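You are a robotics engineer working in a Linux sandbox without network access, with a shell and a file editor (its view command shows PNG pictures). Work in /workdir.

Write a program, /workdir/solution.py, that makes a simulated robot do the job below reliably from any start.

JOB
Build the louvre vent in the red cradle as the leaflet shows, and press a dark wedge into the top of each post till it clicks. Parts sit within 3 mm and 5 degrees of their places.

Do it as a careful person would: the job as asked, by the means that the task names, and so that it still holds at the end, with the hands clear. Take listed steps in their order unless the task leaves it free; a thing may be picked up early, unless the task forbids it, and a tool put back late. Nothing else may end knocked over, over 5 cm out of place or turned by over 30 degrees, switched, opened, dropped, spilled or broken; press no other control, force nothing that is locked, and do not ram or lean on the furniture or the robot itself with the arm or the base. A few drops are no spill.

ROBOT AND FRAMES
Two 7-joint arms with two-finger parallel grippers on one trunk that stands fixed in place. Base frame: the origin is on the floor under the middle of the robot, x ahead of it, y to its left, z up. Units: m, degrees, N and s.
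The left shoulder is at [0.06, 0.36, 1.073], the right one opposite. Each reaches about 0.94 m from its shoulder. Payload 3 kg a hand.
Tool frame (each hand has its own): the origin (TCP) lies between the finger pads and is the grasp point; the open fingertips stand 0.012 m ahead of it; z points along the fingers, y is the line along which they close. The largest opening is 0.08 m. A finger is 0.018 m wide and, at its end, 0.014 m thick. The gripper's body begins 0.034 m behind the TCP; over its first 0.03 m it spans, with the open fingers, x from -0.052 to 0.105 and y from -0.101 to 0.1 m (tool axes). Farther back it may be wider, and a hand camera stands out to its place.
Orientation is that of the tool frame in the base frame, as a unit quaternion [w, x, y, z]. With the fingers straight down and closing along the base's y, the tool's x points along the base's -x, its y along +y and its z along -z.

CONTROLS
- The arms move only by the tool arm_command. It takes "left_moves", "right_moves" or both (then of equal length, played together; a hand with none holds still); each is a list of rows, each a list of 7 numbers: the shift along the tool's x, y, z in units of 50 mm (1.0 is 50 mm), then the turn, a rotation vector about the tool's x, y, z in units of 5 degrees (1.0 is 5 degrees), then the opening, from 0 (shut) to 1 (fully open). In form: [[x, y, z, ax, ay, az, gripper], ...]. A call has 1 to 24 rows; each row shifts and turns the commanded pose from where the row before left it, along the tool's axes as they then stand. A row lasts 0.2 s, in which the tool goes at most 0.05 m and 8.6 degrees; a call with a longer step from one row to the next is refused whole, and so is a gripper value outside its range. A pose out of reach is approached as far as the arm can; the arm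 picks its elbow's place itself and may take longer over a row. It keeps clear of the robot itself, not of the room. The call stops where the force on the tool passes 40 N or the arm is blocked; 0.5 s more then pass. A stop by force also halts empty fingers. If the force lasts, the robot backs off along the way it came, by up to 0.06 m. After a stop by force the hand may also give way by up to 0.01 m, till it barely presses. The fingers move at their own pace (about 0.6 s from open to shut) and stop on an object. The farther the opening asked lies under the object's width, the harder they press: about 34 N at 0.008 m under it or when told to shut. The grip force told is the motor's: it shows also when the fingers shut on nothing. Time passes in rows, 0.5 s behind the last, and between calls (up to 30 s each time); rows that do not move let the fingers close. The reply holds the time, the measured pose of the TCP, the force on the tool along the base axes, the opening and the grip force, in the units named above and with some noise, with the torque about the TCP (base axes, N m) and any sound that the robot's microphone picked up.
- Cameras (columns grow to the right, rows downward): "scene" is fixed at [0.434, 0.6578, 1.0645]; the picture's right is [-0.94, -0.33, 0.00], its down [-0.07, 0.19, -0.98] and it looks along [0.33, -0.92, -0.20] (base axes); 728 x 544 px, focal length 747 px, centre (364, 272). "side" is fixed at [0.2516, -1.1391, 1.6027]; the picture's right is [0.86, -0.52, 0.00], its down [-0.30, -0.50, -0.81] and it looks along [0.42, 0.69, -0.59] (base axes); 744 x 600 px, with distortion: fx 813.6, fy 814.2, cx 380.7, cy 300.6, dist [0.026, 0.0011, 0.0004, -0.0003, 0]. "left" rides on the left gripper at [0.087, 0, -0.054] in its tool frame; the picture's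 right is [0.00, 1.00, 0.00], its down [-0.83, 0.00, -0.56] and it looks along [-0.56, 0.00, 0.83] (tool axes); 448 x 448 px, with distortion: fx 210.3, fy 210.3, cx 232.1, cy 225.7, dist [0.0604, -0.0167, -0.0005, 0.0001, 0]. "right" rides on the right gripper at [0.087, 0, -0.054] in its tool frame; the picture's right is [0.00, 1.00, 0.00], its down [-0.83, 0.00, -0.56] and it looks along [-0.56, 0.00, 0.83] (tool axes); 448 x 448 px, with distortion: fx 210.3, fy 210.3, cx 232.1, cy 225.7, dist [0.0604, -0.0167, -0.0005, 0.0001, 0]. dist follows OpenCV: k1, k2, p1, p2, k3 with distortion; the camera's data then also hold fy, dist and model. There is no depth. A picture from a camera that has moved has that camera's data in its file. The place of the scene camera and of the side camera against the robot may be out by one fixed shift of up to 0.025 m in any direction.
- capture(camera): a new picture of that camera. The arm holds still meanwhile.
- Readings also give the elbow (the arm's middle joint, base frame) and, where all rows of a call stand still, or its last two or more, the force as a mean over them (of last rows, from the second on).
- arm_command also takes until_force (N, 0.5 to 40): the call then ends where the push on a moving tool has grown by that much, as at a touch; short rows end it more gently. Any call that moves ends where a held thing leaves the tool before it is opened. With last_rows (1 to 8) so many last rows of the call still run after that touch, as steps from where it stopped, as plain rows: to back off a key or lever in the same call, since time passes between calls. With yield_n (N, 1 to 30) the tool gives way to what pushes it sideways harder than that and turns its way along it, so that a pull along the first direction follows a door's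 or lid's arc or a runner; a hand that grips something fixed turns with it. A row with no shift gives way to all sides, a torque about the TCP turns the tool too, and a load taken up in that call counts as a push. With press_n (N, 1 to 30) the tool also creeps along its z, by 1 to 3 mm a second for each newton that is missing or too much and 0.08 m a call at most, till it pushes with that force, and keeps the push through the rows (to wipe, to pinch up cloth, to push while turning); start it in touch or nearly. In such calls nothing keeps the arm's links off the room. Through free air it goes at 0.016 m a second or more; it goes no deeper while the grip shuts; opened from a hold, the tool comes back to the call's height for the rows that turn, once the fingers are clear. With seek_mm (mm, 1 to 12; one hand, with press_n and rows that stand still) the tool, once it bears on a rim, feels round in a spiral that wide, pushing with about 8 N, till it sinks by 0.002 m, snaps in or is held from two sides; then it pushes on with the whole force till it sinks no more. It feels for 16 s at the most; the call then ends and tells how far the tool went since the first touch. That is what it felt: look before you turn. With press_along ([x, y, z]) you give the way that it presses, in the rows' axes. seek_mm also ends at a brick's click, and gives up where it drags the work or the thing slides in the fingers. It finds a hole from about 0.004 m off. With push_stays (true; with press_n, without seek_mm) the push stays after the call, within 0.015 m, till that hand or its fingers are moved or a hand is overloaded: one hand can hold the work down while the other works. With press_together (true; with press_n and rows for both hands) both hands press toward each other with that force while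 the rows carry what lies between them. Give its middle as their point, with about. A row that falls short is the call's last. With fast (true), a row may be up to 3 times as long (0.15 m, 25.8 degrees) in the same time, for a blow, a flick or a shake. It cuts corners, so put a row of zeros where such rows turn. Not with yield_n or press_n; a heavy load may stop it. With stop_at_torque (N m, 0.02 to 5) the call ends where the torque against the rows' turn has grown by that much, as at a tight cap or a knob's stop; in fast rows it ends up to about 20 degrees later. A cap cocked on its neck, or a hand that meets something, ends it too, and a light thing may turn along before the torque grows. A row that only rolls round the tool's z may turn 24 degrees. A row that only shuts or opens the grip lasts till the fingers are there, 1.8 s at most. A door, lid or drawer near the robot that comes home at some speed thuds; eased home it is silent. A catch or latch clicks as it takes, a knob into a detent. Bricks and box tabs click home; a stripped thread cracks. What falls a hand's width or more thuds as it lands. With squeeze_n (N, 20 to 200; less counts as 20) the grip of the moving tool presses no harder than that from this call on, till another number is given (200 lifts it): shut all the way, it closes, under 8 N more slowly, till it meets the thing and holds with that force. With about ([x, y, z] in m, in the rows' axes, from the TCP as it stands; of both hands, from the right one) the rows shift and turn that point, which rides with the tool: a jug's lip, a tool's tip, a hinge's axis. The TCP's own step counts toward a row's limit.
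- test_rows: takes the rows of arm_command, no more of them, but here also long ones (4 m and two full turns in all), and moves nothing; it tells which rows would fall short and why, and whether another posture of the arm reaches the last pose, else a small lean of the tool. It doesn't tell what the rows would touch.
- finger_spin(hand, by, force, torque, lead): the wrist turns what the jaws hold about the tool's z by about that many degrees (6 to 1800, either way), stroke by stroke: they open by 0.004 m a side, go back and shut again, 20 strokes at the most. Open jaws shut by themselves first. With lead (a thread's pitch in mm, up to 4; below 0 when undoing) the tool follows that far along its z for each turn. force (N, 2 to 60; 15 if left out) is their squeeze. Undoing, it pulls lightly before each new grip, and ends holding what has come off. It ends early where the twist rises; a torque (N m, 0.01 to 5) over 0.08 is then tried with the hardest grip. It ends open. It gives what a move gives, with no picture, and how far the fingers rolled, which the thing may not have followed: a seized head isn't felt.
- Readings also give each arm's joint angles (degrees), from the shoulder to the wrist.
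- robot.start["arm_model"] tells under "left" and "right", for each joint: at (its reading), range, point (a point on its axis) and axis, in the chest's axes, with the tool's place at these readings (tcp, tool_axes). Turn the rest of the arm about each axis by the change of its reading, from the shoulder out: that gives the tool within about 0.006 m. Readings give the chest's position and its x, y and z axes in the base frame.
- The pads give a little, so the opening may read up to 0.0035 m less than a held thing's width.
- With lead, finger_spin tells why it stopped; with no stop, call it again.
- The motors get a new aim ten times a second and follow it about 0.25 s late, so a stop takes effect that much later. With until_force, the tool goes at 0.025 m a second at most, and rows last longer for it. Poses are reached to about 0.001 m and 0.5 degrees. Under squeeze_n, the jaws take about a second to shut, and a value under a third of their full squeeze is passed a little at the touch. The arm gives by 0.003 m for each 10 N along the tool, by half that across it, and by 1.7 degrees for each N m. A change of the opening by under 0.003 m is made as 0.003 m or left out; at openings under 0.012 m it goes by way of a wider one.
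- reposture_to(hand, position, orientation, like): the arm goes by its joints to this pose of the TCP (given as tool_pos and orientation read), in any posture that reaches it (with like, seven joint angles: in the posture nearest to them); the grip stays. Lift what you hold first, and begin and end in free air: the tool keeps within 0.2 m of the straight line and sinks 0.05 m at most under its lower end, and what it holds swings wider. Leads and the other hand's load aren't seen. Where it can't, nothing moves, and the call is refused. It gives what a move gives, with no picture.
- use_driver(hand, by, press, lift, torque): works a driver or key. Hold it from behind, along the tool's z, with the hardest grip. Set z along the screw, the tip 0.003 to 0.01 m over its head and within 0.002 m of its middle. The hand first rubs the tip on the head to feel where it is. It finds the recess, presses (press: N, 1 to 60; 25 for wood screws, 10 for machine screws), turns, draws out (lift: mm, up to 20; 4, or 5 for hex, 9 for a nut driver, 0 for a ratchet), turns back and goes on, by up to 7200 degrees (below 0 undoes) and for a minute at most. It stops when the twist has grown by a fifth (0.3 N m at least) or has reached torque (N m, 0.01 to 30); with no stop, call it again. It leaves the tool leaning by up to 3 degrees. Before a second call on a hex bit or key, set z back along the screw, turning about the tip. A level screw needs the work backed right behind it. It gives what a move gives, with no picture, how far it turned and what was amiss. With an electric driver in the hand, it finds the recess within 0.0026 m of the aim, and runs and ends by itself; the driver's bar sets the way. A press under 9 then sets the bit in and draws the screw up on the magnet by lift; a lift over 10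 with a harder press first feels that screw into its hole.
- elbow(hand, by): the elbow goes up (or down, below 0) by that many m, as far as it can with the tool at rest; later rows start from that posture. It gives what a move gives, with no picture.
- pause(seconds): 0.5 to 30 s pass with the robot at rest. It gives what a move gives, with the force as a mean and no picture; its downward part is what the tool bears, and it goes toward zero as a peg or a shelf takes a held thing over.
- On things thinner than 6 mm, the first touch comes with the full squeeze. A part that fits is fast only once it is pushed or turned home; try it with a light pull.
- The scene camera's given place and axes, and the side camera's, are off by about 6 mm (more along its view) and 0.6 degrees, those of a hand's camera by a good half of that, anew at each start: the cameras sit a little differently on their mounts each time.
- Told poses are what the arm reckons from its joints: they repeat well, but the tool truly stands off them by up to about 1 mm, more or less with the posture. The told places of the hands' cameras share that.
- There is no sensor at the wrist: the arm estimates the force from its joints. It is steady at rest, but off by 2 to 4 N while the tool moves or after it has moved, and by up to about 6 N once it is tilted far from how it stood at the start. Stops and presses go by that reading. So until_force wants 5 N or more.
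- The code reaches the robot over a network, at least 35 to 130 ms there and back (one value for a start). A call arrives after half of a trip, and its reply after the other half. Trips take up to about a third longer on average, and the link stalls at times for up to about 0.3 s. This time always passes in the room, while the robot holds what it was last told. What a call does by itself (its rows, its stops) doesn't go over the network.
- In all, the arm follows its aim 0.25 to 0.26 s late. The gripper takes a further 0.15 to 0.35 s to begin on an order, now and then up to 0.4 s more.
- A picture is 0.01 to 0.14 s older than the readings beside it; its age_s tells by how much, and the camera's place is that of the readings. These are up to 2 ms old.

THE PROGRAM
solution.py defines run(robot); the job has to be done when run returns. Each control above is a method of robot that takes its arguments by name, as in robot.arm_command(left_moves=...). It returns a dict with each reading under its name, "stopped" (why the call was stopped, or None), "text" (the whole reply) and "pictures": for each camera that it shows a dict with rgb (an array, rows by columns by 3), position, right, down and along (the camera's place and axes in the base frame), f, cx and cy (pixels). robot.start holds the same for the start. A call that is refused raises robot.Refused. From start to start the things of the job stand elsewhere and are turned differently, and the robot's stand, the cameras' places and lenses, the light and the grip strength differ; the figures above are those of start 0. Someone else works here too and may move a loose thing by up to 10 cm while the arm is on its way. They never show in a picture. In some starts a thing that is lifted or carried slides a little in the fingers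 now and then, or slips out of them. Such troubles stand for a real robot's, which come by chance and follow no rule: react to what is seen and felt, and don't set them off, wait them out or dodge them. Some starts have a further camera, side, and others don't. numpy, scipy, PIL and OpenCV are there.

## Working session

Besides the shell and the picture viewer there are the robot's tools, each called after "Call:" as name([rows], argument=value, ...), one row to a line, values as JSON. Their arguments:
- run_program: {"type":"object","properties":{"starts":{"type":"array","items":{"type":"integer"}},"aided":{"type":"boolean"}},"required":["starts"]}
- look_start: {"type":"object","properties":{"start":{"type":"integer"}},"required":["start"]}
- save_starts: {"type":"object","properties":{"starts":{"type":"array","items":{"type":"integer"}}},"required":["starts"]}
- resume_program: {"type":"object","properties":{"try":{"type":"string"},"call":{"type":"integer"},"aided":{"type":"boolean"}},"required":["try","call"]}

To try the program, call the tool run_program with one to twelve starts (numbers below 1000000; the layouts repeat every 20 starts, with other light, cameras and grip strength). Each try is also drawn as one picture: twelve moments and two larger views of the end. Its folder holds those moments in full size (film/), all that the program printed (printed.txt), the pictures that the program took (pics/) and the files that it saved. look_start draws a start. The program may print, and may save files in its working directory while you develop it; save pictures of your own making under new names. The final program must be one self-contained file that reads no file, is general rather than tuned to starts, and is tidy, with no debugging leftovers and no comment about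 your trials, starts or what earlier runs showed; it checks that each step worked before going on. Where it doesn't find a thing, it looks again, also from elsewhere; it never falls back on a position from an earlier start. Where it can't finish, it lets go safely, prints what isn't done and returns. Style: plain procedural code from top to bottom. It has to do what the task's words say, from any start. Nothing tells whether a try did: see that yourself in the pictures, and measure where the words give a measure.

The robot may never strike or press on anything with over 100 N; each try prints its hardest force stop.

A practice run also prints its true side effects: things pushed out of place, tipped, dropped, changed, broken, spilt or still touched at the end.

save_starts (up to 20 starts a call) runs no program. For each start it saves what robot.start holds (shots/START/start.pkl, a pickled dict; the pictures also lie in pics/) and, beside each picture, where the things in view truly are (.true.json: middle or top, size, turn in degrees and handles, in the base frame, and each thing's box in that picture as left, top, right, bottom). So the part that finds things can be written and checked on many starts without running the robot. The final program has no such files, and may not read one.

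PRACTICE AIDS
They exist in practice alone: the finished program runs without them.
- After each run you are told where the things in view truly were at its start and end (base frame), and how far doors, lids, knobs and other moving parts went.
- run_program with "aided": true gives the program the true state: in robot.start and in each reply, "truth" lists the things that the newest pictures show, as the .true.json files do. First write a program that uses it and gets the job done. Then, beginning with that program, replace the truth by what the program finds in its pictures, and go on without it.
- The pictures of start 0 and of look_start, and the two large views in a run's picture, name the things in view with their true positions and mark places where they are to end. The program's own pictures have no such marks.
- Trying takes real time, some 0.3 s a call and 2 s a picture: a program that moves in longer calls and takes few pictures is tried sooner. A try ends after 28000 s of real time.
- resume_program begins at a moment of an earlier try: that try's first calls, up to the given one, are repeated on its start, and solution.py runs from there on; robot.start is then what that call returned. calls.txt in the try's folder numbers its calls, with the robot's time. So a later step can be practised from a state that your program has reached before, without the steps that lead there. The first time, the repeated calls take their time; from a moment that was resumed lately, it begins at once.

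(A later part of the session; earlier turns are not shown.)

```bash
cd /workdir && wc -l src/* && cat src/1_shapes*
```

```text
  285 src/1_shapes.py
  322 src/2_vision.py
  166 src/3_plan.py
  140 src/4_move.py
  169 src/5_track.py
  263 src/6_job.py
 1345 total
"""Build the louvre vent in the red cradle and wedge its posts.

Things are found by fitting their edges to pictures from the hand cameras. Each part is
carried from seat to seat, by way of a free seat or the other hand where one grip won't do.
Poses are 4 x 4 matrices, lengths are in metres and angles in degrees.
"""
import itertools

import cv2
import numpy as np
from numpy.linalg import inv, norm
from scipy.spatial.transform import Rotation


class Trouble(Exception):
    """A step did not work."""


# ---------------------------------------------------------------- geometry

def frame(shift=(0, 0, 0), turn=(0, 0, 0)):
    """Pose (or poses) from a shift and a rotation vector."""
    shift, turn = np.broadcast_arrays(np.asarray(shift, float), np.asarray(turn, float))
    pose = np.zeros(shift.shape[:-1] + (4, 4))
    pose[..., :3, :3] = Rotation.from_rotvec(np.radians(turn)).as_matrix()
    pose[..., :3, 3] = shift
    pose[..., 3, 3] = 1
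    return pose


def at(x=0, y=0, z=0, yaw=0):
    return frame((x, y, z), (0, 0, yaw))


def turn_of(pose):
    return np.degrees(Rotation.from_matrix(pose[..., :3, :3]).as_rotvec())


def moved(pose, points):
    return points @ pose[:3, :3].T + pose[:3, 3]


def unit(vectors):
    return vectors / (norm(vectors, axis=-1, keepdims=True) + 1e-12)


def dot(a, b):
    return (a * b).sum(-1, keepdims=True)


def aimed(point, direction):
    """A pose at the point with its z along the direction."""
    pose = frame(point)
    pose[:3, :3] = Rotation.align_vectors([direction], [(0, 0, 1)])[0].as_matrix()
    return pose


def block(length, width, bottom, top, x=0, y=0):
    """A block is the matrix that maps the cube from -1 to 1 onto it."""
    return at(x, y, (bottom + top) / 2) @ np.diag([length / 2, width / 2, (top - bottom) / 2, 1])


def heights(blocks):
    """Lowest and highest z of each block."""
    half = abs(blocks[..., 2, :3]).sum(-1)
    return blocks[..., 2, 3] - half, blocks[..., 2, 3] + half


def clearance(bodies, obstacles):
    """Least gap between each body (a set of blocks) and the obstacles; below 0 they overlap."""
    least = np.full(len(bodies), 0.05)
    own, other = bodies[:, :, None], obstacles[None, None]
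    spans = abs(own[..., :3, :3]).sum(-1) + abs(other[..., :3, :3]).sum(-1)
    body, i, j = np.nonzero((abs(own[..., :3, 3] - other[..., :3, 3]) < spans + 0.05).all(-1))
    a, b = bodies[body, i], obstacles[j]
    sides = np.concatenate([a[:, :3, :3], b[:, :3, :3]], 2)
    edges = unit(sides.transpose(0, 2, 1))
    crossed = np.cross(edges[:, :3, None], edges[:, None, 3:]).reshape(-1, 9, 3)
    axes = unit(np.concatenate([edges, crossed + 1e-6], 1))
    apart = abs(axes @ (a - b)[:, :3, 3:])[..., 0] - abs(axes @ sides).sum(-1)
    np.minimum.at(least, body, apart.max(1))
    return least


def hidden(eye, points, blocks):
    """Which points lie behind a block, seen from the eye."""
    size = norm(blocks[:, :3, :3], axis=1)
    axes = blocks[:, :3, :3] / size[:, None]
    start = (eye - blocks[:, None, :3, 3]) @ axes
    ray = (points - eye) @ axes + 1e-12
    a, b = (-size[:, None] + 0.0003 - start) / ray, (size[:, None] - 0.0003 - start) / ray
    enter, leave = np.minimum(a, b).max(2), np.maximum(a, b).min(2)
    return ((enter < leave) & (enter < 1) & (leave > 0)).any(0)


# ---------------------------------------------------------------- the things of the job
# Each shape has its origin in the middle of its foot, with x along a rail.

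CORNERS = np.array([[1, 1], [-1, 1], [-1, -1], [1, -1]]) / 2


def ring(length, width, z, pose=np.eye(4)):
    corners = moved(pose, np.c_[CORNERS * (length, width), [z] * 4])
    return [(corners[i], corners[i - 1]) for i in range(4)]


def uprights(length, width, bottom, top):
    return [((x, y, bottom), (x, y, top)) for x, y in CORNERS * (length, width)]


def cage(length, width, bottom, top):
    return ring(length, width, bottom) + ring(length, width, top) + uprights(length, width, bottom, top)


def marks_of(edges):
    """Closely spaced marks on the edges, and the run of edge that each stands for."""
    marks, runs = [], []
    for a, b in np.array(edges, float):
        count = max(1, round(norm(b - a) / 0.002))
        marks += [a + (b - a) * (i + 0.5) / count for i in range(count)]
        runs += [(b - a) / count] * count
    return np.array(marks), np.array(runs)


def shape(edges, blocks, colours):
    """Marks on the edges, blocks for the bulk, and coloured spots on the blocks' faces."""
    marks, runs = marks_of(edges)
    spots, tints = [], []
    for body, colour in zip(blocks, colours):
        cells = np.clip(norm(body[:3, :3], axis=0) // 0.0025, 1, 6)
        for axis, side in itertools.product(range(3), (-1, 1)):
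            grid = [[side] if k == axis else (np.arange(n) * 2 + 1) / n - 1 for k, n in enumerate(cells)]
            face = moved(body, np.array(list(itertools.product(*grid))))
            spots += list(face)
            tints += [list(COLOURS).index(colour)] * len(face)
    return {'marks': marks, 'runs': runs, 'blocks': np.array(blocks), 'spots': np.array(spots), 'tints': np.array(tints)}


# Log red/green, log blue/green and log brightness, each less that of the bench's green; then their spreads.
COLOURS = {
    'red': ((1.00, 0.10, -0.20), (0.16, 0.07, 0.40)),
    'white': ((0.24, 0.12, 0.25), (0.06, 0.05, 0.40)),
    'grey': ((0.20, 0.16, -0.30), (0.05, 0.04, 0.40)),
    'walnut': ((0.46, -0.03, -0.68), (0.08, 0.06, 0.36)),
    'beech': ((0.50, -0.05, 0.00), (0.06, 0.05, 0.35)),
    'pale': ((0.36, -0.08, -0.10), (0.05, 0.05, 0.40)),
}

SLOTS = [at(0.034 * i, yaw=45) for i in range(-2, 3)]
MORTISES = [at(-0.113), at(0.113)]
RACK_SLOTS = [at(0.044 * i, 0.04, yaw=45) for i in range(-2, 3)]
RACK_MORTISES = [at(-0.09, -0.04), at(0.09, -0.04)]
RACK_NOTCHES = [at(-0.025, -0.04), at(0.025, -0.04)]
LEAN = frame(turn=(-27, 0, 0))


def holes(length, width, z, poses):
    return [edge for pose in poses for edge in ring(length, width, z, pose)]


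SHAPES = {
    'cradle': shape(
        cage(0.31, 0.12, 0, 0.02) + ring(0.308, 0.084, 0.03) + ring(0.308, 0.084, 0.02)[1::2] + ring(0.272, 0.045, 0.02),
        [block(0.31, 0.12, 0, 0.02)] + [block(0.308, 0.0185, 0.02, 0.0295, y=y) for y in (-0.0327, 0.0327)]
        + [block(0.017, 0.047, 0.02, 0.0295, x=x) for x in (-0.1455, 0.1455)],
        ['white'] + ['red'] * 4),
    'rack': shape(
        ring(0.236, 0.136, 0.029) + uprights(0.236, 0.136, 0.009, 0.029) + ring(0.24, 0.14, 0)
        + holes(0.0412, 0.007, 0.0285, RACK_SLOTS) + holes(0.0148, 0.0227, 0.0285, RACK_MORTISES)
        + holes(0.0052, 0.021, 0.0285, RACK_NOTCHES),
        [block(0.236, 0.136, 0, 0.0285)], ['grey']),
    'bottom rail': shape(
        cage(0.27, 0.044, 0, 0.026) + holes(0.04, 0.0061, 0.0247, SLOTS) + holes(0.0144, 0.0218, 0.0247, MORTISES),
        [block(0.27, 0.044, 0, 0.0247)], ['walnut']),
    'top rail': shape(
        cage(0.27, 0.044, 0, 0.02) + holes(0.0406, 0.0066, 0.02, SLOTS) + holes(0.0144, 0.0224, 0.02, MORTISES),
        [block(0.27, 0.044, 0, 0.02)], ['beech']),
    'slat': shape(cage(0.04, 0.006, 0.0004, 0.1096), [block(0.04, 0.006, 0, 0.11)], ['pale']),
    'post': shape(
        cage(0.026, 0.044, 0.017, 0.097) + ring(0.0132, 0.0212, 0.0004) + uprights(0.014, 0.022, 0, 0.017)
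        + ring(0.0132, 0.0212, 0.1206)[::2] + uprights(0.014, 0.022, 0.097, 0.121)
        + uprights(0.0044, 0.022, 0.107, 0.121),
        [block(0.026, 0.044, 0.017, 0.097), block(0.014, 0.022, 0, 0.12)], ['beech', 'beech']),
    'wedge': shape(
        ring(0.0066, 0.02, 0.032) + ring(0.0024, 0.02, 0) + ring(0.0024, 0.02, 0)[1::2] * 4
        + [((x * 0.0024, y * 0.02, 0), (x * 0.0066, y * 0.02, 0.032)) for x, y in CORNERS],
        [block(0.0026, 0.02, 0, 0.016), block(0.0046, 0.02, 0.016, 0.032)], ['walnut', 'walnut']),
    'leaflet': shape(
        np.delete(ring(0.42, 0.18, 0, LEAN @ at(z=0.09) @ frame(turn=(90, 0, 0))), 1, 0),
        [LEAN @ block(0.42, 0.002, 0, 0.18, y=0.001), LEAN @ block(0.42, 0.002, 0.18, 0.297, y=0.001)], ['white']),
}

# For a holder and a kind of part: the seats, and how deep the part goes in.
SEATS = {
    ('cradle', 'bottom rail'): ([at(z=0.02)], 0.010),
    ('bottom rail', 'slat'): ([at(z=0.010) @ hole for hole in SLOTS], 0.016),
    ('bottom rail', 'post'): ([at(z=0.009) @ hole for hole in MORTISES], 0.017),
    ('bottom rail', 'top rail'): ([at(z=0.106)], 0.024),
    ('top rail', 'wedge'): ([at(z=0.010) @ hole for hole in MORTISES], 0.014),
    ('rack', 'slat'): ([at(z=0.009) @ hole for hole in RACK_SLOTS], 0.020),
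    ('rack', 'post'): ([at(z=0.012) @ hole for hole in RACK_MORTISES], 0.017),
    ('rack', 'wedge'): ([at(z=0.017) @ hole for hole in RACK_NOTCHES], 0.012),
}

# The ways in which a small part can lie loose or lean; all else stands as it is drawn.
RESTS = {'post': [(0, 90, 0), (90, 0, 0), (0, 0, 0), (0, 55, 0), (55, 0, 0), (0, 20, 0), (20, 0, 0)],
         'slat': [(90, 0, 0), (0, 90, 0), (65, 0, 0), (40, 0, 0), (15, 0, 0), (0, 55, 0), (0, 20, 0), (79, 33, 33), (33, 79, 33)],
         'wedge': [(0, 86.3, 0), (0, 0, 0), (90, 0, 0), (0, 45, 0)]}
LEVELS = (0, 0, 0.03, 0.03, 0.045, 0.125)  # heights over the bench on which a loose part can come to rest
FIXTURES = ('cradle', 'rack', 'leaflet')  # these stand level on the bench
DARK = ('bottom rail', 'wedge')

# Both fingers in the tool frame, for each opening in millimetres, and the rest of the hand.
FINGER = np.array([block(0.018, 0.014, -0.0065, 0.012, y=0.007), block(0.022, 0.022, -0.036, -0.023, y=0.015),
                   frame((0, 0.0175, -0.0145), (32, 0, 0)) @ block(0.02, 0.008, -0.012, 0.012)])
FINGERS = [np.concatenate([at(yaw=yaw) @ at(y=opening / 2000) @ FINGER for yaw in (0, 180)]) for opening in range(84)]
HAND_BLOCKS = np.array([
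    block(0.05, 0.206, -0.06, -0.035), block(0.064, 0.206, -0.13, -0.06),
    block(0.028, 0.06, -0.10, -0.06, x=-0.042), block(0.12, 0.12, -0.27, -0.12),
    block(0.05, 0.02, -0.11, -0.06, x=0.055), block(0.048, 0.04, -0.088, -0.042, x=0.094)])

# The outlines of the black pads as a hand's camera sees them, with the fingers fully open.
PAD_EDGES = np.array([
    ((9.4, 41.0, 9.2), (9.4, 48.3, 9.2)), ((9.4, 48.8, -4.0), (9.4, 48.8, 8.2)), ((9.4, 53.6, -4.0), (9.4, 53.6, 8.2)),
    ((8.4, 48.8, -5.0), (-8.6, 48.5, -5.0)), ((-9.6, 41.5, -5.0), (-9.6, 48.3, -5.0))]) / 1000


# ---------------------------------------------------------------- where things are

where = {}  # name: (holder or None, pose in the holder's frame); the hands are holders too
hands = {}  # name: its last readings and its camera's calibration
bench = {'top': 0.74, 'doubt': 0.003}
lost = set()  # things that have to be looked for
setbacks = []  # (hand, tool pose) where a grip or an insertion failed
sounds = []  # all that the microphone has heard
clicked = set()  # wedges that were pressed home


def kind(name):
    return name.rstrip(' 12345')


def pose_of(name):
    holder, pose = where[name]
    return pose if holder is None else pose_of(holder) @ pose


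def root_of(name):
    holder = where[name][0]
    return name if holder is None else root_of(holder)


def family(name):
    """The thing and all that it holds."""
    return [name] + [member for other in where if where[other][0] == name for member in family(other)]


def known(but=()):
    return [name for name in where if name not in but and root_of(name) not in lost]


def put(name, holder, pose):
    where[name] = holder, pose if holder is None else inv(pose_of(holder)) @ pose


def middle_of(name):
    """The thing's own axes, set in the middle of its bulk."""
    return pose_of(name) @ frame(SHAPES[kind(name)]['marks'].mean(0))


def blocks_of(names):
    blocks = [pose_of(name) @ SHAPES[kind(name)]['blocks'] for name in names if name not in hands]
    return np.concatenate(blocks + [np.zeros((0, 4, 4))])


def fixed_things(but=()):
    return [name for name in known(but) if root_of(name) not in hands]


def obstacles(but=()):
    return np.concatenate([blocks_of(fixed_things(but)), [block(1.2, 2.4, 0, bench['top'], x=1.1)]])


def hand_blocks(hand):
    return pose_of(hand) @ np.concatenate([FINGERS[max(0, round(hands[hand]['opening'] * 1000))], HAND_BLOCKS])
```

```bash
cd /workdir && cat src/2_vision*
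```

```text
# ---------------------------------------------------------------- fitting shapes to pictures

DIRECTIONS = 12
GAMMA = 2.2
dice = np.random.default_rng(0)


def develop(picture, hand):
    """Undistort a picture and map, for each edge direction, the distance to the nearest such edge."""
    lens = np.array([[picture['f'], 0, picture['cx'] - 0.5],
                     [0, picture.get('fy', picture['f']), picture['cy'] - 0.5], [0, 0, 1]])
    size = picture['rgb'].shape[1::-1]
    maps = cv2.initUndistortRectifyMap(lens, np.array(picture.get('dist', [0.0] * 5)), None, lens, size, cv2.CV_32FC1)
    rgb = cv2.remap(picture['rgb'].astype(np.float32), *maps, cv2.INTER_CUBIC, borderMode=cv2.BORDER_REPLICATE)
    valid = (maps[0] > 3) & (maps[0] < size[0] - 4) & (maps[1] > 3) & (maps[1] < size[1] - 4)
    rgb = np.maximum(rgb, 0)
    tone = 130 * np.log(cv2.GaussianBlur(rgb, (0, 0), 0.7) + 40)
    dx, dy = cv2.Sobel(tone, cv2.CV_32F, 1, 0), cv2.Sobel(tone, cv2.CV_32F, 0, 1)
    strength = np.sqrt((dx * dx + dy * dy).mean(2))
    angle = 0.5 * np.arctan2(2 * (dx * dy).sum(2), (dx * dx - dy * dy).sum(2))
    faint = max(12.0, 2.4 * float(np.median(strength)))
    ridges = cv2.Canny(np.int16(strength * np.cos(angle)), np.int16(strength * np.sin(angle)),
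                       0.8 * faint, 1.2 * faint, L2gradient=True) > 0
    distance = np.full((DIRECTIONS, size[1], size[0]), 99, np.float32)
    for k in range(DIRECTIONS):
        alike = ridges & valid & (np.cos(2 * angle - 2 * np.pi * k / DIRECTIONS) > 0.8)
        distance[k][valid] = cv2.distanceTransform(np.uint8(~alike), cv2.DIST_L2, 3)[valid]
    level = np.log(cv2.GaussianBlur(rgb, (0, 0), 1.0) + 4)
    tint = np.dstack([level[..., 0] - level[..., 1], level[..., 2] - level[..., 1], level.mean(2)])
    camera = frame(picture['position'])
    camera[:3, :3] = Rotation.from_matrix(np.c_[picture['right'], picture['down'], picture['along']]).as_matrix()
    camera = camera @ hands[hand]['mount']
    hands[hand]['eye'] = inv(pose_of(hand)) @ camera
    return {'hand': hand, 'camera': camera, 'lens': lens, 'valid': valid, 'faint': faint, 'distance': distance,
            'light': cv2.GaussianBlur(rgb ** GAMMA, (0, 0), 0.6), 'tint': tint - hands[hand]['green'],
            'screens': np.concatenate([hand_blocks(h)[:8 if h == hand else None] for h in hands])}


def pixels(view, points, poses=np.eye(4)):
    """Columns and rows of points, for one or many poses of them."""
    matrix = view['lens'] @ (inv(view['camera']) @ poses)[..., :3, :]
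    spot = matrix @ np.c_[points, np.ones(len(points))].T
    return spot[..., :2, :] / np.maximum(spot[..., 2:, :], 0.002)


def cells(view, spot):
    rows, columns = view['valid'].shape
    return (np.clip(spot[..., 1, :] + 0.5, 0, rows - 1).astype(int),
            np.clip(spot[..., 0, :] + 0.5, 0, columns - 1).astype(int))


def rays_through(view, rows, columns):
    return np.c_[columns, rows, np.ones(len(rows))] @ (view['camera'][:3, :3] @ inv(view['lens'])).T


def in_sight(view, points, screens):
    seen = view['valid'][cells(view, pixels(view, points))]
    seen[seen] = ~hidden(view['camera'][:3, 3], points[seen], screens)
    return seen


def model_of(names):
    """The shapes of these things as one, in the base frame, with all that can hide it."""
    parts = [(pose_of(name), SHAPES[kind(name)]) for name in names]
    return {'marks': np.concatenate([moved(pose, s['marks']) for pose, s in parts]),
            'runs': np.concatenate([s['runs'] @ pose[:3, :3].T for pose, s in parts]),
            'spots': np.concatenate([moved(pose, s['spots']) for pose, s in parts]),
            'tints': np.concatenate([s['tints'] for _, s in parts]),
            'blocks': blocks_of(names), 'others': blocks_of(known(names))}


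def screens_for(view, model, shift):
    return np.concatenate([shift @ model['blocks'], model['others'], view['screens']])


def outline(view, model, shift):
    """The visible marks of the shifted model, their normals in the picture and their lengths in pixels."""
    marks, runs = moved(shift, model['marks']), model['runs'] @ shift[:3, :3].T
    seen = in_sight(view, marks, screens_for(view, model, shift))
    along = (pixels(view, marks[seen] + runs[seen]) - pixels(view, marks[seen])).T
    return marks[seen], unit(along[:, ::-1] * (1, -1)), np.minimum(norm(along, axis=1), 4)


def direction_of(normals):
    return np.round(np.arctan2(normals[..., 1], normals[..., 0]) * DIRECTIONS / np.pi).astype(int) % DIRECTIONS


def likeness(tint, colour):
    """From 0 to 1, how much tints look like the colour (or colours) with this number."""
    middle, spread = np.array(list(COLOURS.values()))[colour].swapaxes(0, -2)
    return np.exp(-0.5 * (((tint - middle) / spread) ** 2).sum(-1) / 2)


def edge_support(view, model, shift):
    """The share of the visible edges that the picture bears out; their length in pixels, and that across the rest."""
    marks, normals, lengths = outline(view, model, shift)
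    borne = lengths * (view['distance'][(direction_of(normals), *cells(view, pixels(view, marks)))] < 1.2)
    return borne.sum() / (lengths.sum() + 10), lengths.sum(), np.linalg.eigvalsh(normals.T * borne @ normals)[0]


def colour_support(view, model, shift):
    spots = moved(shift, model['spots'])
    seen = in_sight(view, spots, screens_for(view, model, shift))
    alike = likeness(view['tint'][cells(view, pixels(view, spots[seen]))], model['tints'][seen])
    return (alike > 0.3).sum() / (len(alike) + 1)


def shifts(pivot, spread, steps):
    """Motions about the pivot; a step of 1 is the spread along or about that axis of the pivot."""
    amounts = steps * spread
    return pivot @ frame(amounts[..., :3], amounts[..., 3:]) @ inv(pivot)


def slopes(view, marks, normals, pivot, spread):
    """How far each mark moves across its edge, in pixels, for a step of 1 in each of the six ways."""
    change = pixels(view, marks, shifts(pivot, spread, np.eye(6) * 0.01)) - pixels(view, marks)
    return (change * normals.T).sum(1).T * 100


def search(view, model, pivot, spread):
    """Coarse to fine random search, along many lines at once, for the steps that fit the edges best."""
    steps = dice.normal(size=(3000, 1, 6)) * dice.uniform(0.5, 1.3, (3000, 1, 1))
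    best, reach = np.zeros(6), None
    while reach is None or reach > 0.7:
        shift = shifts(pivot, spread, best)
        marks, normals, lengths = outline(view, model, shift)
        if lengths.sum() < 10:
            break
        some = np.searchsorted(np.cumsum(lengths), (np.arange(160) + 0.5) * lengths.sum() / 160)
        marks, normals = moved(inv(shift), marks[some]), normals[some]
        slope = slopes(view, marks, normals, pivot, spread)
        stiffness = slope.T @ slope / len(slope)
        if reach is None:
            reach = 1.2
            while np.linalg.det(np.eye(6) + stiffness / reach ** 2) > 60 ** 2:
                reach *= 1.2
        steps[-1, 0] = 0
        spots = pixels(view, marks, shifts(pivot, spread, steps.reshape(-1, 6)))
        off = view['distance'][(direction_of(normals), *cells(view, spots))]
        score = (1 / (1 + (off / reach) ** 2)).mean(1).reshape(len(steps), -1) - 0.003 * (steps ** 2).sum(2)
        lines = np.argsort(-score.max(1))[:min(128, max(8, len(steps) // 2))]
        good = steps[lines, score.argmax(1)[lines]]
        best, reach = good[0], reach * 0.65
        jitter = dice.normal(size=(len(good), 1600 // len(good), 6))
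        jitter[:, -1] = 0
        steps = good[:, None] + jitter @ np.linalg.cholesky(inv(4 * np.eye(6) + stiffness / reach ** 2)).T
    return best


def polish(view, model, pivot, spread, steps):
    """Robust least squares on the edges found within a few pixels, to a fraction of a pixel."""
    for reach in (3.0, 2.0, 1.5):
        marks, normals, lengths = outline(view, model, shifts(pivot, spread, steps))
        if lengths.sum() < 10:
            break
        across = np.arange(-reach - 1, reach + 1.1, 0.5)
        line = pixels(view, marks).T[:, None] + across[:, None] * normals[:, None]
        profile = np.mean([cv2.remap(view['light'], np.float32(line + k * normals[:, None, ::-1] * (1, -1)), None,
                                     cv2.INTER_CUBIC, borderMode=cv2.BORDER_REPLICATE) for k in (-1, 0, 1)], 0)
        grey = (np.maximum(profile, 1) ** (1 / GAMMA)).mean(1, keepdims=True)
        rise = norm((profile[:, 2:] - profile[:, :-2]) / grey ** (GAMMA - 1) / (grey + 40), axis=2) * 273 / view['faint']
        before, peak, after = rise[:, :-2], rise[:, 1:-1], rise[:, 2:]
        merit = np.sqrt(peak) * (peak >= before) * (peak > after) * np.exp(-0.5 * (across[2:-2] / reach) ** 2)
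        i = np.arange(len(marks)), merit.argmax(1)
        off = across[2:-2][i[1]] + 0.25 * (before - after)[i] / np.minimum((before - 2 * peak + after)[i], -1e-6)
        trust = lengths / (4 + lengths.sum() / 100) * np.clip(peak[i] / 2 - 0.3, 0, 1) * (merit[i] > 0)
        slope, change = slopes(view, marks, normals, pivot, spread), np.zeros(6)
        for _ in range(6):
            weight = trust / (1 + ((slope @ change - off) / (0.45 * reach)) ** 2) ** 2
            change = np.linalg.solve(slope.T * weight @ slope + np.eye(6), slope.T * weight @ off - steps)
        steps = steps + change
    return steps


def fit(view, model, pivot, spread):
    """The motion that lays the model on the picture."""
    spread = np.array(spread, float)
    return shifts(pivot, spread, polish(view, model, pivot, spread, search(view, model, pivot, spread)))


def calibrate(view):
    """Correct the camera's place on the hand by the open fingers, and learn how it shows the bench's green."""
    hand, tool, nothing = view['hand'], pose_of(view['hand']), np.zeros((0, 4, 4))
    marks, runs = marks_of(np.concatenate([PAD_EDGES, PAD_EDGES * (1, -1, 1)]))
    pads = {'marks': moved(tool, marks), 'runs': runs @ tool[:3, :3].T, 'blocks': nothing, 'others': nothing}
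    bare = dict(view, screens=nothing)
    fits = [fit(bare, pads, view['camera'], (0.003, 0.003, 0.005, 0.2, 0.2, 0.3)) for _ in range(3)]
    share, shift = max(((edge_support(bare, pads, shift)[0], shift) for shift in fits), key=lambda pair: pair[0])
    if share < 0.7:
        return False
    tints = view['tint'][view['valid']]
    redness = np.maximum(tints[:, 0], tints[:, 1] - 0.1)
    green = np.median(tints[redness < np.percentile(redness, 20)], axis=0)
    hands[hand]['mount'] = hands[hand]['mount'] @ inv(view['camera']) @ inv(shift) @ view['camera']
    hands[hand]['green'] = hands[hand]['green'] + green
    view['camera'], view['tint'] = inv(shift) @ view['camera'], view['tint'] - green
    return True


def on_bench(points):
    return (abs(points[..., 0] - 0.79) < 0.35) & (abs(points[..., 1]) < 0.74)


def novelty(view, name):
    """For each pixel 1, or less where it shows a known thing that can be taken for this one."""
    doubles = [other for other in known([*family(name), 'cradle', 'rack'])
               if other == 'leaflet' or (kind(other) in DARK) == (kind(name) in DARK)]
    (rows, columns), eye = np.indices(view['valid'].shape)[:, 2::4, 2::4], view['camera'][:3, 3]
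    covered = hidden(eye, eye + 2 * rays_through(view, rows.ravel(), columns.ravel()), blocks_of(doubles))
    return cv2.resize(np.where(covered, 0.3, 1).reshape(rows.shape), view['valid'].shape[::-1])


def guesses(view, alike, name, rest, centre, radius, angle):
    """A few scored poses of a thing that rests in this way, from where its colours show and from its upper edges."""
    where[name] = None, frame(turn=rest)
    where[name] = None, at(z=bench['top'] - heights(blocks_of([name]))[0].min()) @ pose_of(name)
    model, zenith, eye = model_of(family(name)), np.array([0.8, 0, 50]), view['camera'][:3, 3]

    def uppermost(points, count):
        covered = hidden(zenith, points - (0, 0, 0.002), model['blocks'] @ np.diag([1.05, 1.05, 1.05, 1]))
        return dice.choice(np.nonzero(covered & ~hidden(zenith, points, model['blocks']))[0], count)

    some, few = uppermost(model['spots'], 50), uppermost(model['marks'], 70)
    spots, tints, marks, runs = model['spots'][some], model['tints'][some], model['marks'][few], model['runs'][few]
    colour = (np.bincount(tints, minlength=len(COLOURS)) ** 2 / (alike.sum((1, 2)) + 1000)).argmax()
    seeds = dice.choice(alike[0].size, 200000, p=unit(alike[colour].ravel() + 1e-9) ** 2)
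    rays = rays_through(view, *np.unravel_index(seeds, alike[0].shape))
    anchors = spots[dice.choice(np.nonzero(tints == colour)[0], len(seeds))]
    levels = dice.choice([0] if name in FIXTURES else LEVELS, (len(seeds), 1))
    points = eye + rays * (anchors[:, 2:] + levels - eye[2]) / np.minimum(rays[:, 2:], -1e-3)
    keep = np.nonzero(on_bench(points) & (norm(points[:, :2] - centre[:2, 3], axis=1) < radius + 0.15))[0][:40000]
    keep = keep[hidden(zenith, np.c_[points[keep, :2], bench['top'] + levels[keep] - 0.004], obstacles(family(name)))][:16000]
    keep = keep[~hidden(eye, points[keep], np.concatenate([model['others'], view['screens']]))]
    if len(keep) < 10:
        return []
    poses = frame(points[keep], dice.uniform(-angle, angle, (len(keep), 1)) * (0, 0, 1)) @ frame(-anchors[keep])
    size = norm(marks[:, :2], axis=1).max()
    for reach in (4.0, 2.5, 1.5):
        spot = pixels(view, marks, poses)
        along = pixels(view, marks + runs, poses) - spot
        normals = np.stack([along[:, 1], -along[:, 0]], -1)
        off = view['distance'][(direction_of(normals), *cells(view, spot))]
        match = np.log(0.1 + alike[(tints, *cells(view, pixels(view, spots, poses)))]).mean(1)
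        score = (1 / (1 + (off / reach) ** 2)).mean(1) * np.exp(match)
        score *= norm((poses @ pose_of(name) - centre)[:, :2, 3], axis=1) < radius
        good, order, ends = [], np.argsort(-score), poses[:, :2] @ [[0, size], [0, 0], [0, 0], [1, 1]]
        while len(order) and len(good) < reach ** 2 * 4:
            good.append(order[0])
            order = order[norm(ends[order] - ends[order[0]], axis=1).sum(1) > 0.3 * size]
        nudge = dice.normal(size=(60, 3)) * reach * 0.0012
        nudge[0] = 0
        best, poses = poses[good], (poses[good, None] @ frame(nudge * (1, 1, 0), nudge * (0, 0, 60 / size))).reshape(-1, 4, 4)
    return [(worth, pose @ pose_of(name)) for worth, pose in zip(score[good], best) if worth > 0]


def shown(name):
    """The things whose edges tell where this one is: what stands on the bench is known by its load too."""
    return family(name) if where[name][0] is None else [name]


def merit(view, name):
    """How well the picture bears out a thing: near 1 is sure, under 0.5 is doubtful."""
    model = model_of(shown(name))
    share, length, _ = edge_support(view, model, np.eye(4))
    return share * min(1, 0.4 + colour_support(view, model, np.eye(4))) * length / (length + 10)


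def sight(view, name):
    """The share of a thing that lies in the picture and is not hidden by other things."""
    model = model_of(shown(name))
    return in_sight(view, model['marks'], np.concatenate([model['others'], view['screens']])).mean()


def line_of_sight(view, name):
    middle = middle_of(name)[:3, 3]
    return aimed(middle, middle - view['camera'][:3, 3])


def settle(view, name, pivot, spread):
    """Fit a thing to the picture, but not into what it rests on; tell the merit of the fit."""
    put(name, where[name][0], fit(view, model_of(shown(name)), pivot, spread) @ pose_of(name))
    if where[name][0] is None and name not in FIXTURES:
        nearer = frame(np.arange(13)[:, None] * -0.001 * line_of_sight(view, name)[:3, 2])
        free = clearance(nearer[:, None] @ blocks_of([name]), obstacles(family(name))) > -0.0007
        where[name] = None, nearer[free.argmax()] @ pose_of(name)
    return merit(view, name)


def best_fit(view, name, pivot, spreads):
    """Fit with each of the spreads; a wider one has to fit clearly better to be believed."""
    start, best = where[name], (-1, None)
    for rank, spread in enumerate(spreads):
        where[name] = start
        if best[0] + 0.05 * rank < 1:
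            worth = settle(view, name, pivot, spread)
            if worth > best[0] + 0.05 * rank:
                best = worth, where[name]
    where[name] = best[1]
    return best[0]


def discover(view, name, near=None):
    """The best fit of a loose thing, anywhere or near (a pose, a radius, an angle): its merit and its pose."""
    start, best, novel = where[name], (0, pose_of(name)), novelty(view, name)
    alike = np.array([likeness(view['tint'], colour) * view['valid'] * novel for colour in range(len(COLOURS))])
    centre, radius, angle = near or (at(x=0.8), 0.9, 180)
    rests = [turn_of(centre)] if angle < 180 else RESTS.get(kind(name), [(0, 0, 0)])
    poses = [guess for rest in rests for guess in guesses(view, alike, name, rest, centre, radius, angle)]
    for _, pose in sorted(poses, key=lambda guess: -guess[0])[:8 + len(rests)]:
        where[name] = None, pose
        if name in FIXTURES:
            worth = best_fit(view, name, middle_of(name), [(r, r, bench['doubt'], 0.3, 0.3, 400 * r) for r in (0.005, 0.015)])
        else:
            worth = best_fit(view, name, line_of_sight(view, name), [(0.004, 0.004, 0.012, 5, 5, 4), (0.005, 0.005, 0.03, 15, 15, 6)])
        model = model_of(shown(name))
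        worth *= min(1, edge_support(view, model, np.eye(4))[2] / 6) * (1 + novel[cells(view, pixels(view, model['spots']))].mean()) / 2
        if worth > best[0] and on_bench(middle_of(name)[:3, 3]) and clearance(blocks_of([name])[None], obstacles(family(name)))[0] > -0.008:
            best = worth, pose_of(name)
    where[name] = start
    return best
```

```bash
cd /workdir && cat src/3_plan* src/4_move*
```

```text
# ---------------------------------------------------------------- choosing grips and routes

DOWN = np.diag([-1.0, 1, -1, 1])
FULL_STRETCH = 0.712  # from the shoulder to the wrist
SYMMETRY = np.array([at(), at(yaw=180)])
BENCH_SPOTS = [at(x, y) for x in (0.64, 0.70, 0.76, 0.82) for y in (0, 0.05, -0.05, 0.1, -0.1)]


def grips(yaw, width, points, leans, cost, back=0.0):
    """Grips as (tool pose in the part's frame, width, cost). A lean below 0 lowers the hand's camera."""
    return [(at(*point) @ at(yaw=yaw + flip) @ DOWN @ frame(turn=(0, lean, 0)) @ at(z=-back), width,
             cost + (point[0] / 0.04) ** 2 + (abs(lean) < 60) * (lean / (20 if lean > 0 else 28)) ** 2)
            for point in points for flip in (0, 180) for lean in leans]


LEANS = (-44, -36, -28, -20, -12, 0, 12, 20, 28, 36)
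ALONG_RAIL = (-0.06, -0.04, -0.02, 0, 0.02, 0.04, 0.06)

# Grips from above, with which a part can be seated.
GRIPS = {
    'bottom rail': grips(0, 0.044, [(x, 0, 0.026) for x in ALONG_RAIL], (-8, 0), 0)
    + grips(0, 0.044, [(x, 0, 0.029) for x in ALONG_RAIL], (15, 30, 40), 0),
    'top rail': grips(0, 0.044, [(x, 0, 0.018) for x in ALONG_RAIL], (-8, 0), 0)
    + grips(0, 0.044, [(x, 0, 0.021) for x in ALONG_RAIL], (0, 15, 30, 40), 0.5),
    'slat': grips(90, 0.04, [(0, 0, 0.104)], LEANS, 0) + grips(0, 0.006, [(0, 0, 0.105)], LEANS, 0.5),
    'post': grips(0, 0.044, [(0, 0, 0.094)], LEANS, 0) + grips(0, 0.022, [(0, 0, 0.115)], LEANS, 0.5)
    + grips(90, 0.014, [(0, 0, 0.115)], LEANS, 0.7),
    'wedge': grips(0, 0.02, [(0, 0, 0.032)], LEANS, 0) + grips(90, 0.0066, [(0, 0, 0.032)], LEANS, 0.3),
}

# Grips on the side of a part that lies flat; it is then held upright for the other hand to take.
SIDE_GRIPS = {
    'slat': grips(90, 0.04, [(0, 0, 0.04)], (-90,), 0, 0.01) + grips(90, 0.04, [(0, 0, 0.04)], (90,), 2, 0.01),
    'post': grips(0, 0.044, [(0, 0, 0.05)], (-105, -90, -75), 0, 0.008) + grips(0, 0.044, [(0, 0, 0.04)], (90,), 2, 0.008)
    + grips(90, 0.026, [(0, 0, 0.05)], (-105, -90, -75), 0, 0.013) + grips(90, 0.026, [(0, 0, 0.04)], (90,), 2, 0.013),
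    'wedge': grips(0, 0.02, [(0, 0, 0.011)], (-90,), 0, 0.0105),
}


def posture(hand, tools):
    """With the elbow up: the arm's stretch, the bend of its wrist and the roll of its last joint."""
    z = tools[..., :3, 2]
    line = tools[..., :3, 3] - 0.207 * z - hands[hand]['shoulder']
    forearm = line
    for _ in range(3):
        offset = unit(forearm - z * dot(forearm, z))
        stretch = norm(line - 0.088 * offset, axis=-1, keepdims=True)
        ahead = unit(line - 0.088 * offset)
        droop = np.arccos(np.clip((stretch ** 2 + 0.0476) / (0.7856 * stretch), -1, 1)) + 0.211
        forearm = ahead * np.cos(droop) - unit((0, 0, 1) - ahead * ahead[..., 2:]) * np.sin(droop)
    roll = np.degrees(np.arctan2(dot(offset, tools[..., :3, 1]), -dot(offset, tools[..., :3, 0])))
    roll = ((-roll if hand == 'left' else roll) + 225) % 360 - 225
    return stretch[..., 0], np.degrees(np.arccos(np.clip(dot(forearm, z), -1, 1)))[..., 0], roll[..., 0]


def strain(hand, tools):
    """The cost of holding the tool in these poses; infinite where the arm can't."""
    stretch, bend, roll = posture(hand, tools)
    cost = (np.maximum(stretch - 0.69, 0) / 0.02) ** 2 + (np.maximum(35 - bend, 0) / 15) ** 2 + 0.3 * (roll / 180) ** 2
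    cost += (np.maximum(abs(roll + 45) - 135, 0) / 12) ** 2
    able = (stretch < FULL_STRETCH) & (stretch > 0.3) & (bend > 12) & (bend < 150) & (abs(roll + 45) < 157)
    return np.where(able, cost, np.inf)


def sky(but=()):
    """The height above which a hand and its load pass over everything except the leaflet."""
    return heights(blocks_of(fixed_things([*but, 'leaflet'])))[1].max(initial=bench['top'] + 0.13) + 0.018


def rate(hand, name, part, choices, around):
    """For a part in this pose: the cost of each grip, and how wide the fingers can open there."""
    tools = part @ np.array([grip[0] for grip in choices])
    rise = max(0, sky([name]) - heights(part @ SHAPES[kind(name)]['blocks'])[0].min())
    cost = np.maximum(strain(hand, tools), strain(hand, at(z=rise) @ tools)) + [grip[2] for grip in choices]
    cost[tools[:, 2, 2] > -0.6] = np.inf
    for pose in [pose for failed, pose in setbacks if failed == hand]:
        cost += 8 * ((norm((tools - pose)[:, :3, 3], axis=1) < 0.015) & (norm(turn_of(inv(pose) @ tools), axis=1) < 10))
    openings = np.zeros(len(tools))
    able = np.nonzero(np.isfinite(cost))[0]
    if len(able):
        spares = np.array([0.011, 0.006, 0.003])
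        wide = np.array([choices[i][1] for i in able])[:, None] + 2 * spares
        fingers = np.array([tools[i] @ FINGERS[round(opening * 1000)] for i, row in zip(able, wide) for opening in row])
        tight = crowding(clearance(fingers, around), 0.002).reshape(-1, 3) + 0.002 / spares
        cost[able] += tight.min(1) + crowding(clearance(tools[able, None] @ HAND_BLOCKS, around) - 0.002, 0.005)
        openings[able] = wide[np.arange(len(able)), tight.argmin(1)]
    return cost, openings


def crowding(gap, scale):
    return np.where(gap > 0.0003, scale / np.maximum(gap, 0.0003), np.inf)


def seat_pose(seat, name):
    """A seat is a holder and the number of its hole, or 'bench' and the number of a spot to stand on."""
    holder, number = seat
    if holder == 'bench':
        return at(z=bench['top']) @ BENCH_SPOTS[number]
    return pose_of(holder) @ SEATS[kind(holder), kind(name)][0][number]


def occupant(seat, name):
    """The part of this one's kind that sits in the seat, if any."""
    for other in family(seat[0]):
        if kind(other) == kind(name) and norm(pose_of(other)[:2, 3] - seat_pose(seat, name)[:2, 3]) < 0.012:
            return other


def free_seats(name):
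    holders = [holder for holder in where if (kind(holder), kind(name)) in SEATS and root_of(holder) in ('rack', 'cradle')]
    seats = [(holder, i) for holder in holders for i in range(len(SEATS[kind(holder), kind(name)][0]))]
    return [seat for seat in seats if occupant(seat, name) is None]


def free_spots(name):
    spots = [('bench', i) for i in range(len(BENCH_SPOTS))]
    bodies = np.array([seat_pose(spot, name) for spot in spots])[:, None] @ SHAPES[kind(name)]['blocks']
    return [spot for spot, gap in zip(spots, clearance(bodies, blocks_of(fixed_things([name])))) if gap > 0.025][:3]


def self_clear(name, choices):
    """Those grips in which the part stays clear of the hand's body."""
    bodies = np.array([grip[0] for grip in choices])[:, None] @ HAND_BLOCKS
    return [grip for grip, gap in zip(choices, clearance(bodies, SHAPES[kind(name)]['blocks'])) if gap > 0.003]


def ways(name, goal):
    """The seats open to a part, the cost from each on to the goal, and that of the way through each by hand and grip."""
    choices, around = self_clear(name, GRIPS[kind(name)]), obstacles([name])
    seats = [goal] + [seat for seat in free_seats(name) if seat != goal and seat[0] != 'top rail'] + free_spots(name)
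    costs = np.array([[np.min([rate(hand, name, seat_pose(seat, name) @ twin, choices, around)[0] for twin in SYMMETRY], 0)
                       for hand in hands] for seat in seats])
    hop = (costs[:, None] + costs[None]).min((2, 3)) + [[17 if seat[0] == 'bench' else 5] for seat in seats]
    togo = np.r_[0, np.full(len(seats) - 1, np.inf)]
    for _ in range(3):
        togo = np.minimum(togo, (hop + togo).min(1))
    return seats, togo, costs + togo[:, None, None]


def best_grip(name, goal):
    """The cost of a part's cheapest way to its goal seat, and the hand, grip and opening that it begins with."""
    choices, around, giver = self_clear(name, GRIPS[kind(name)]), obstacles([name]), where[name][0]
    if giver in hands:
        around = np.concatenate([around, hand_blocks(giver)])
    onward, options = ways(name, goal)[2], []
    for h, hand in enumerate(hands):
        if hand != giver:
            cost, openings = rate(hand, name, pose_of(name), choices, around)
            options += zip(cost + onward[:, h].min(0), itertools.repeat(hand), choices, openings)
        if kind(name) in SIDE_GRIPS and giver is None:
            cost, openings = rate(hand, name, pose_of(name), SIDE_GRIPS[kind(name)], around)
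            options += zip(cost + 8 + onward[:, 1 - h].min(), itertools.repeat(hand), SIDE_GRIPS[kind(name)], openings)
    return min(options, key=lambda option: option[0])


def best_seat(name, goal):
    """For a part as it is held: the cost of its cheapest way, and the seat, twin pose and opening that it leads through."""
    hand, held = where[name]
    seats, togo, _ = ways(name, goal)
    options = []
    for (seat, onward), twin in itertools.product(zip(seats, togo), SYMMETRY):
        cost, opening = rate(hand, name, seat_pose(seat, name) @ twin, [(inv(held), hands[hand]['width'], 0)], obstacles())
        options.append((cost[0] + onward, seat, twin, opening[0]))
    return min(options, key=lambda option: option[0])


# ---------------------------------------------------------------- moving and looking

def note(reply):
    """Take over the readings of a reply."""
    for hand, state in hands.items():
        w, x, y, z = reply[hand + '_orientation']
        pose = frame(reply[hand + '_tool_pos'])
        pose[:3, :3] = Rotation.from_quat([x, y, z, w]).as_matrix()
        where[hand] = None, pose
        state['opening'], state['force'] = reply[hand + '_opening'], np.array(reply[hand + '_wrist_force'])
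    if reply.get('heard'):
        sounds.append(str(reply['heard']))
    for hand, state in hands.items():
        for name in load_of(hand):
            if state['opening'] < state['width'] / 2:
                lose(name)
                raise Trouble(f'the {kind(name)} has slipped out of the fingers')
    return reply


def lose(name):
    """Note that a thing is not where it was thought to be; it is likely to lie below there."""
    lost.add(name)
    if where[name][0] is not None:
        where[name] = None, at(*middle_of(name)[:2, 3], bench['top'])


def other_than(hand):
    return 'left' if hand == 'right' else 'right'


def load_of(hand):
    return family(hand)[1:]


def follow(robot, hand, poses, pace=0.049, **options):
    """Move the tool through the poses; the reply of the last call."""
    rows, last = [], pose_of(hand)
    for pose in poses:
        shift, turn = (inv(last) @ pose)[:3, 3], turn_of(inv(last) @ pose)
        count = int(max(norm(shift) / pace, norm(turn) / 8.5)) + 1
        for i in range(count):
            step = shift @ frame(turn=turn * i / count)[:3, :3]
            rows.append(np.r_[step / count / 0.05, turn / count / 5, hands[hand]['aperture'] / 0.08].tolist())
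        last = pose
    for first in range(0, len(rows), 24):
        reply = note(robot.arm_command(**{hand + '_moves': rows[first:first + 24]}, **options))
        if reply['stopped']:
            break
    return reply


def miss(pose, goal):
    """The distance and the angle between two poses."""
    return norm(pose[:3, 3] - goal[:3, 3]), norm(turn_of(inv(pose) @ goal))


def move(robot, hand, poses, **options):
    """Move through free air to the last of the poses, and check the arrival."""
    for _ in range(2):
        stopped = follow(robot, hand, poses, **options)['stopped']
        if stopped:
            setbacks.append((hand, poses[-1]))
            lost.update({'cradle', 'rack'} & set(where))
            raise Trouble(f'the {hand} hand was stopped: {stopped}')
        distance, angle = miss(pose_of(hand), poses[-1])
        if distance < 0.005 and angle < 2:
            return
        poses = poses[-1:]
    setbacks.append((hand, poses[-1]))
    raise Trouble(f'the {hand} arm fell short')


def creep(robot, hand, poses, force=7):
    """Move slowly through the poses until something is touched."""
    return follow(robot, hand, poses, pace=0.004, until_force=force)


def set_fingers(robot, hand, aperture):
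    hands[hand]['aperture'] = min(aperture, 0.08)
    return note(robot.arm_command(**{hand + '_moves': [[0, 0, 0, 0, 0, 0, hands[hand]['aperture'] / 0.08]]}))


def bulk_of(hand):
    """The blocks of a hand and its load, in the tool frame."""
    return inv(pose_of(hand)) @ np.concatenate([hand_blocks(hand), blocks_of(load_of(hand))])


def raised(hand, pose, height):
    """The pose lifted until the hand and its load are above the height."""
    return at(z=max(0, height - heights(pose @ bulk_of(hand))[0].min())) @ pose


def swing_and_yaw(pose):
    swing = aimed((0, 0, 0), -pose[:3, 2])
    level = inv(swing) @ pose @ DOWN
    return turn_of(swing), np.degrees(np.arctan2(level[1, 0], level[0, 0]))


def travel(robot, hand, goal, height=0.0):
    """Go up, over everything and down to the goal, turning the way that the last joint allows."""
    start, height = pose_of(hand), max(height, sky())
    (swing, yaw), (last_swing, last_yaw) = swing_and_yaw(start), swing_and_yaw(goal)
    first, last = raised(hand, start, height), raised(hand, goal, height)
    ways = []
    for turn in (last_yaw - yaw + 180) % 360 - 180 + np.array([0, 360, -360]):
        count = int(max(miss(first, last)[0] / 0.046, np.hypot(turn, norm(last_swing - swing)) / 8)) + 2
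        share = np.linspace(0, 1, count)[:, None]
        way = frame(first[:3, 3] + share * (last - first)[:3, 3], swing + share * (last_swing - swing))
        way = way @ frame(turn=(yaw + share * turn) * (0, 0, 1)) @ DOWN
        ways.append((abs(np.diff(posture(hand, way)[2])).max() > 120, count, way))
    way = [raised(hand, pose, height) for pose in min(ways, key=lambda option: option[:2])[2]]
    leaflet, bulk = blocks_of(name for name in where if name == 'leaflet'), bulk_of(hand)
    for pose in way[1:-1]:
        while posture(hand, pose)[0] > FULL_STRETCH or clearance(pose @ bulk[None], leaflet)[0] < 0.02:
            pose[:2, 3] += 0.005 * unit(hands[hand]['shoulder'][:2] - pose[:2, 3])
    ends = [pose for pose, end in ((way[0], start),) if miss(pose, end)[0] > 0.002]
    move(robot, hand, ends + way[1:] + [goal] * int(miss(way[-1], goal)[0] > 0.002))


def park(robot, hand):
    """Take a hand out of the other's way."""
    rest = at(0.47, hands[hand]['shoulder'][1] * 1.25, 1.08) @ DOWN
    if miss(pose_of(hand), rest)[0] > 0.03:
        travel(robot, hand, rest)


def back_off(robot):
    """Lift both hands clear of everything and bring the elbows up."""
    for hand in hands:
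        clear = raised(hand, pose_of(hand), sky())
        if miss(pose_of(hand), clear)[0] > 0.002:
            follow(robot, hand, [clear], pace=0.02)
        note(robot.elbow(hand=hand, by=0.2))


def look(robot, hand):
    return develop(robot.capture(camera=hand)['pictures'][hand], hand)
```

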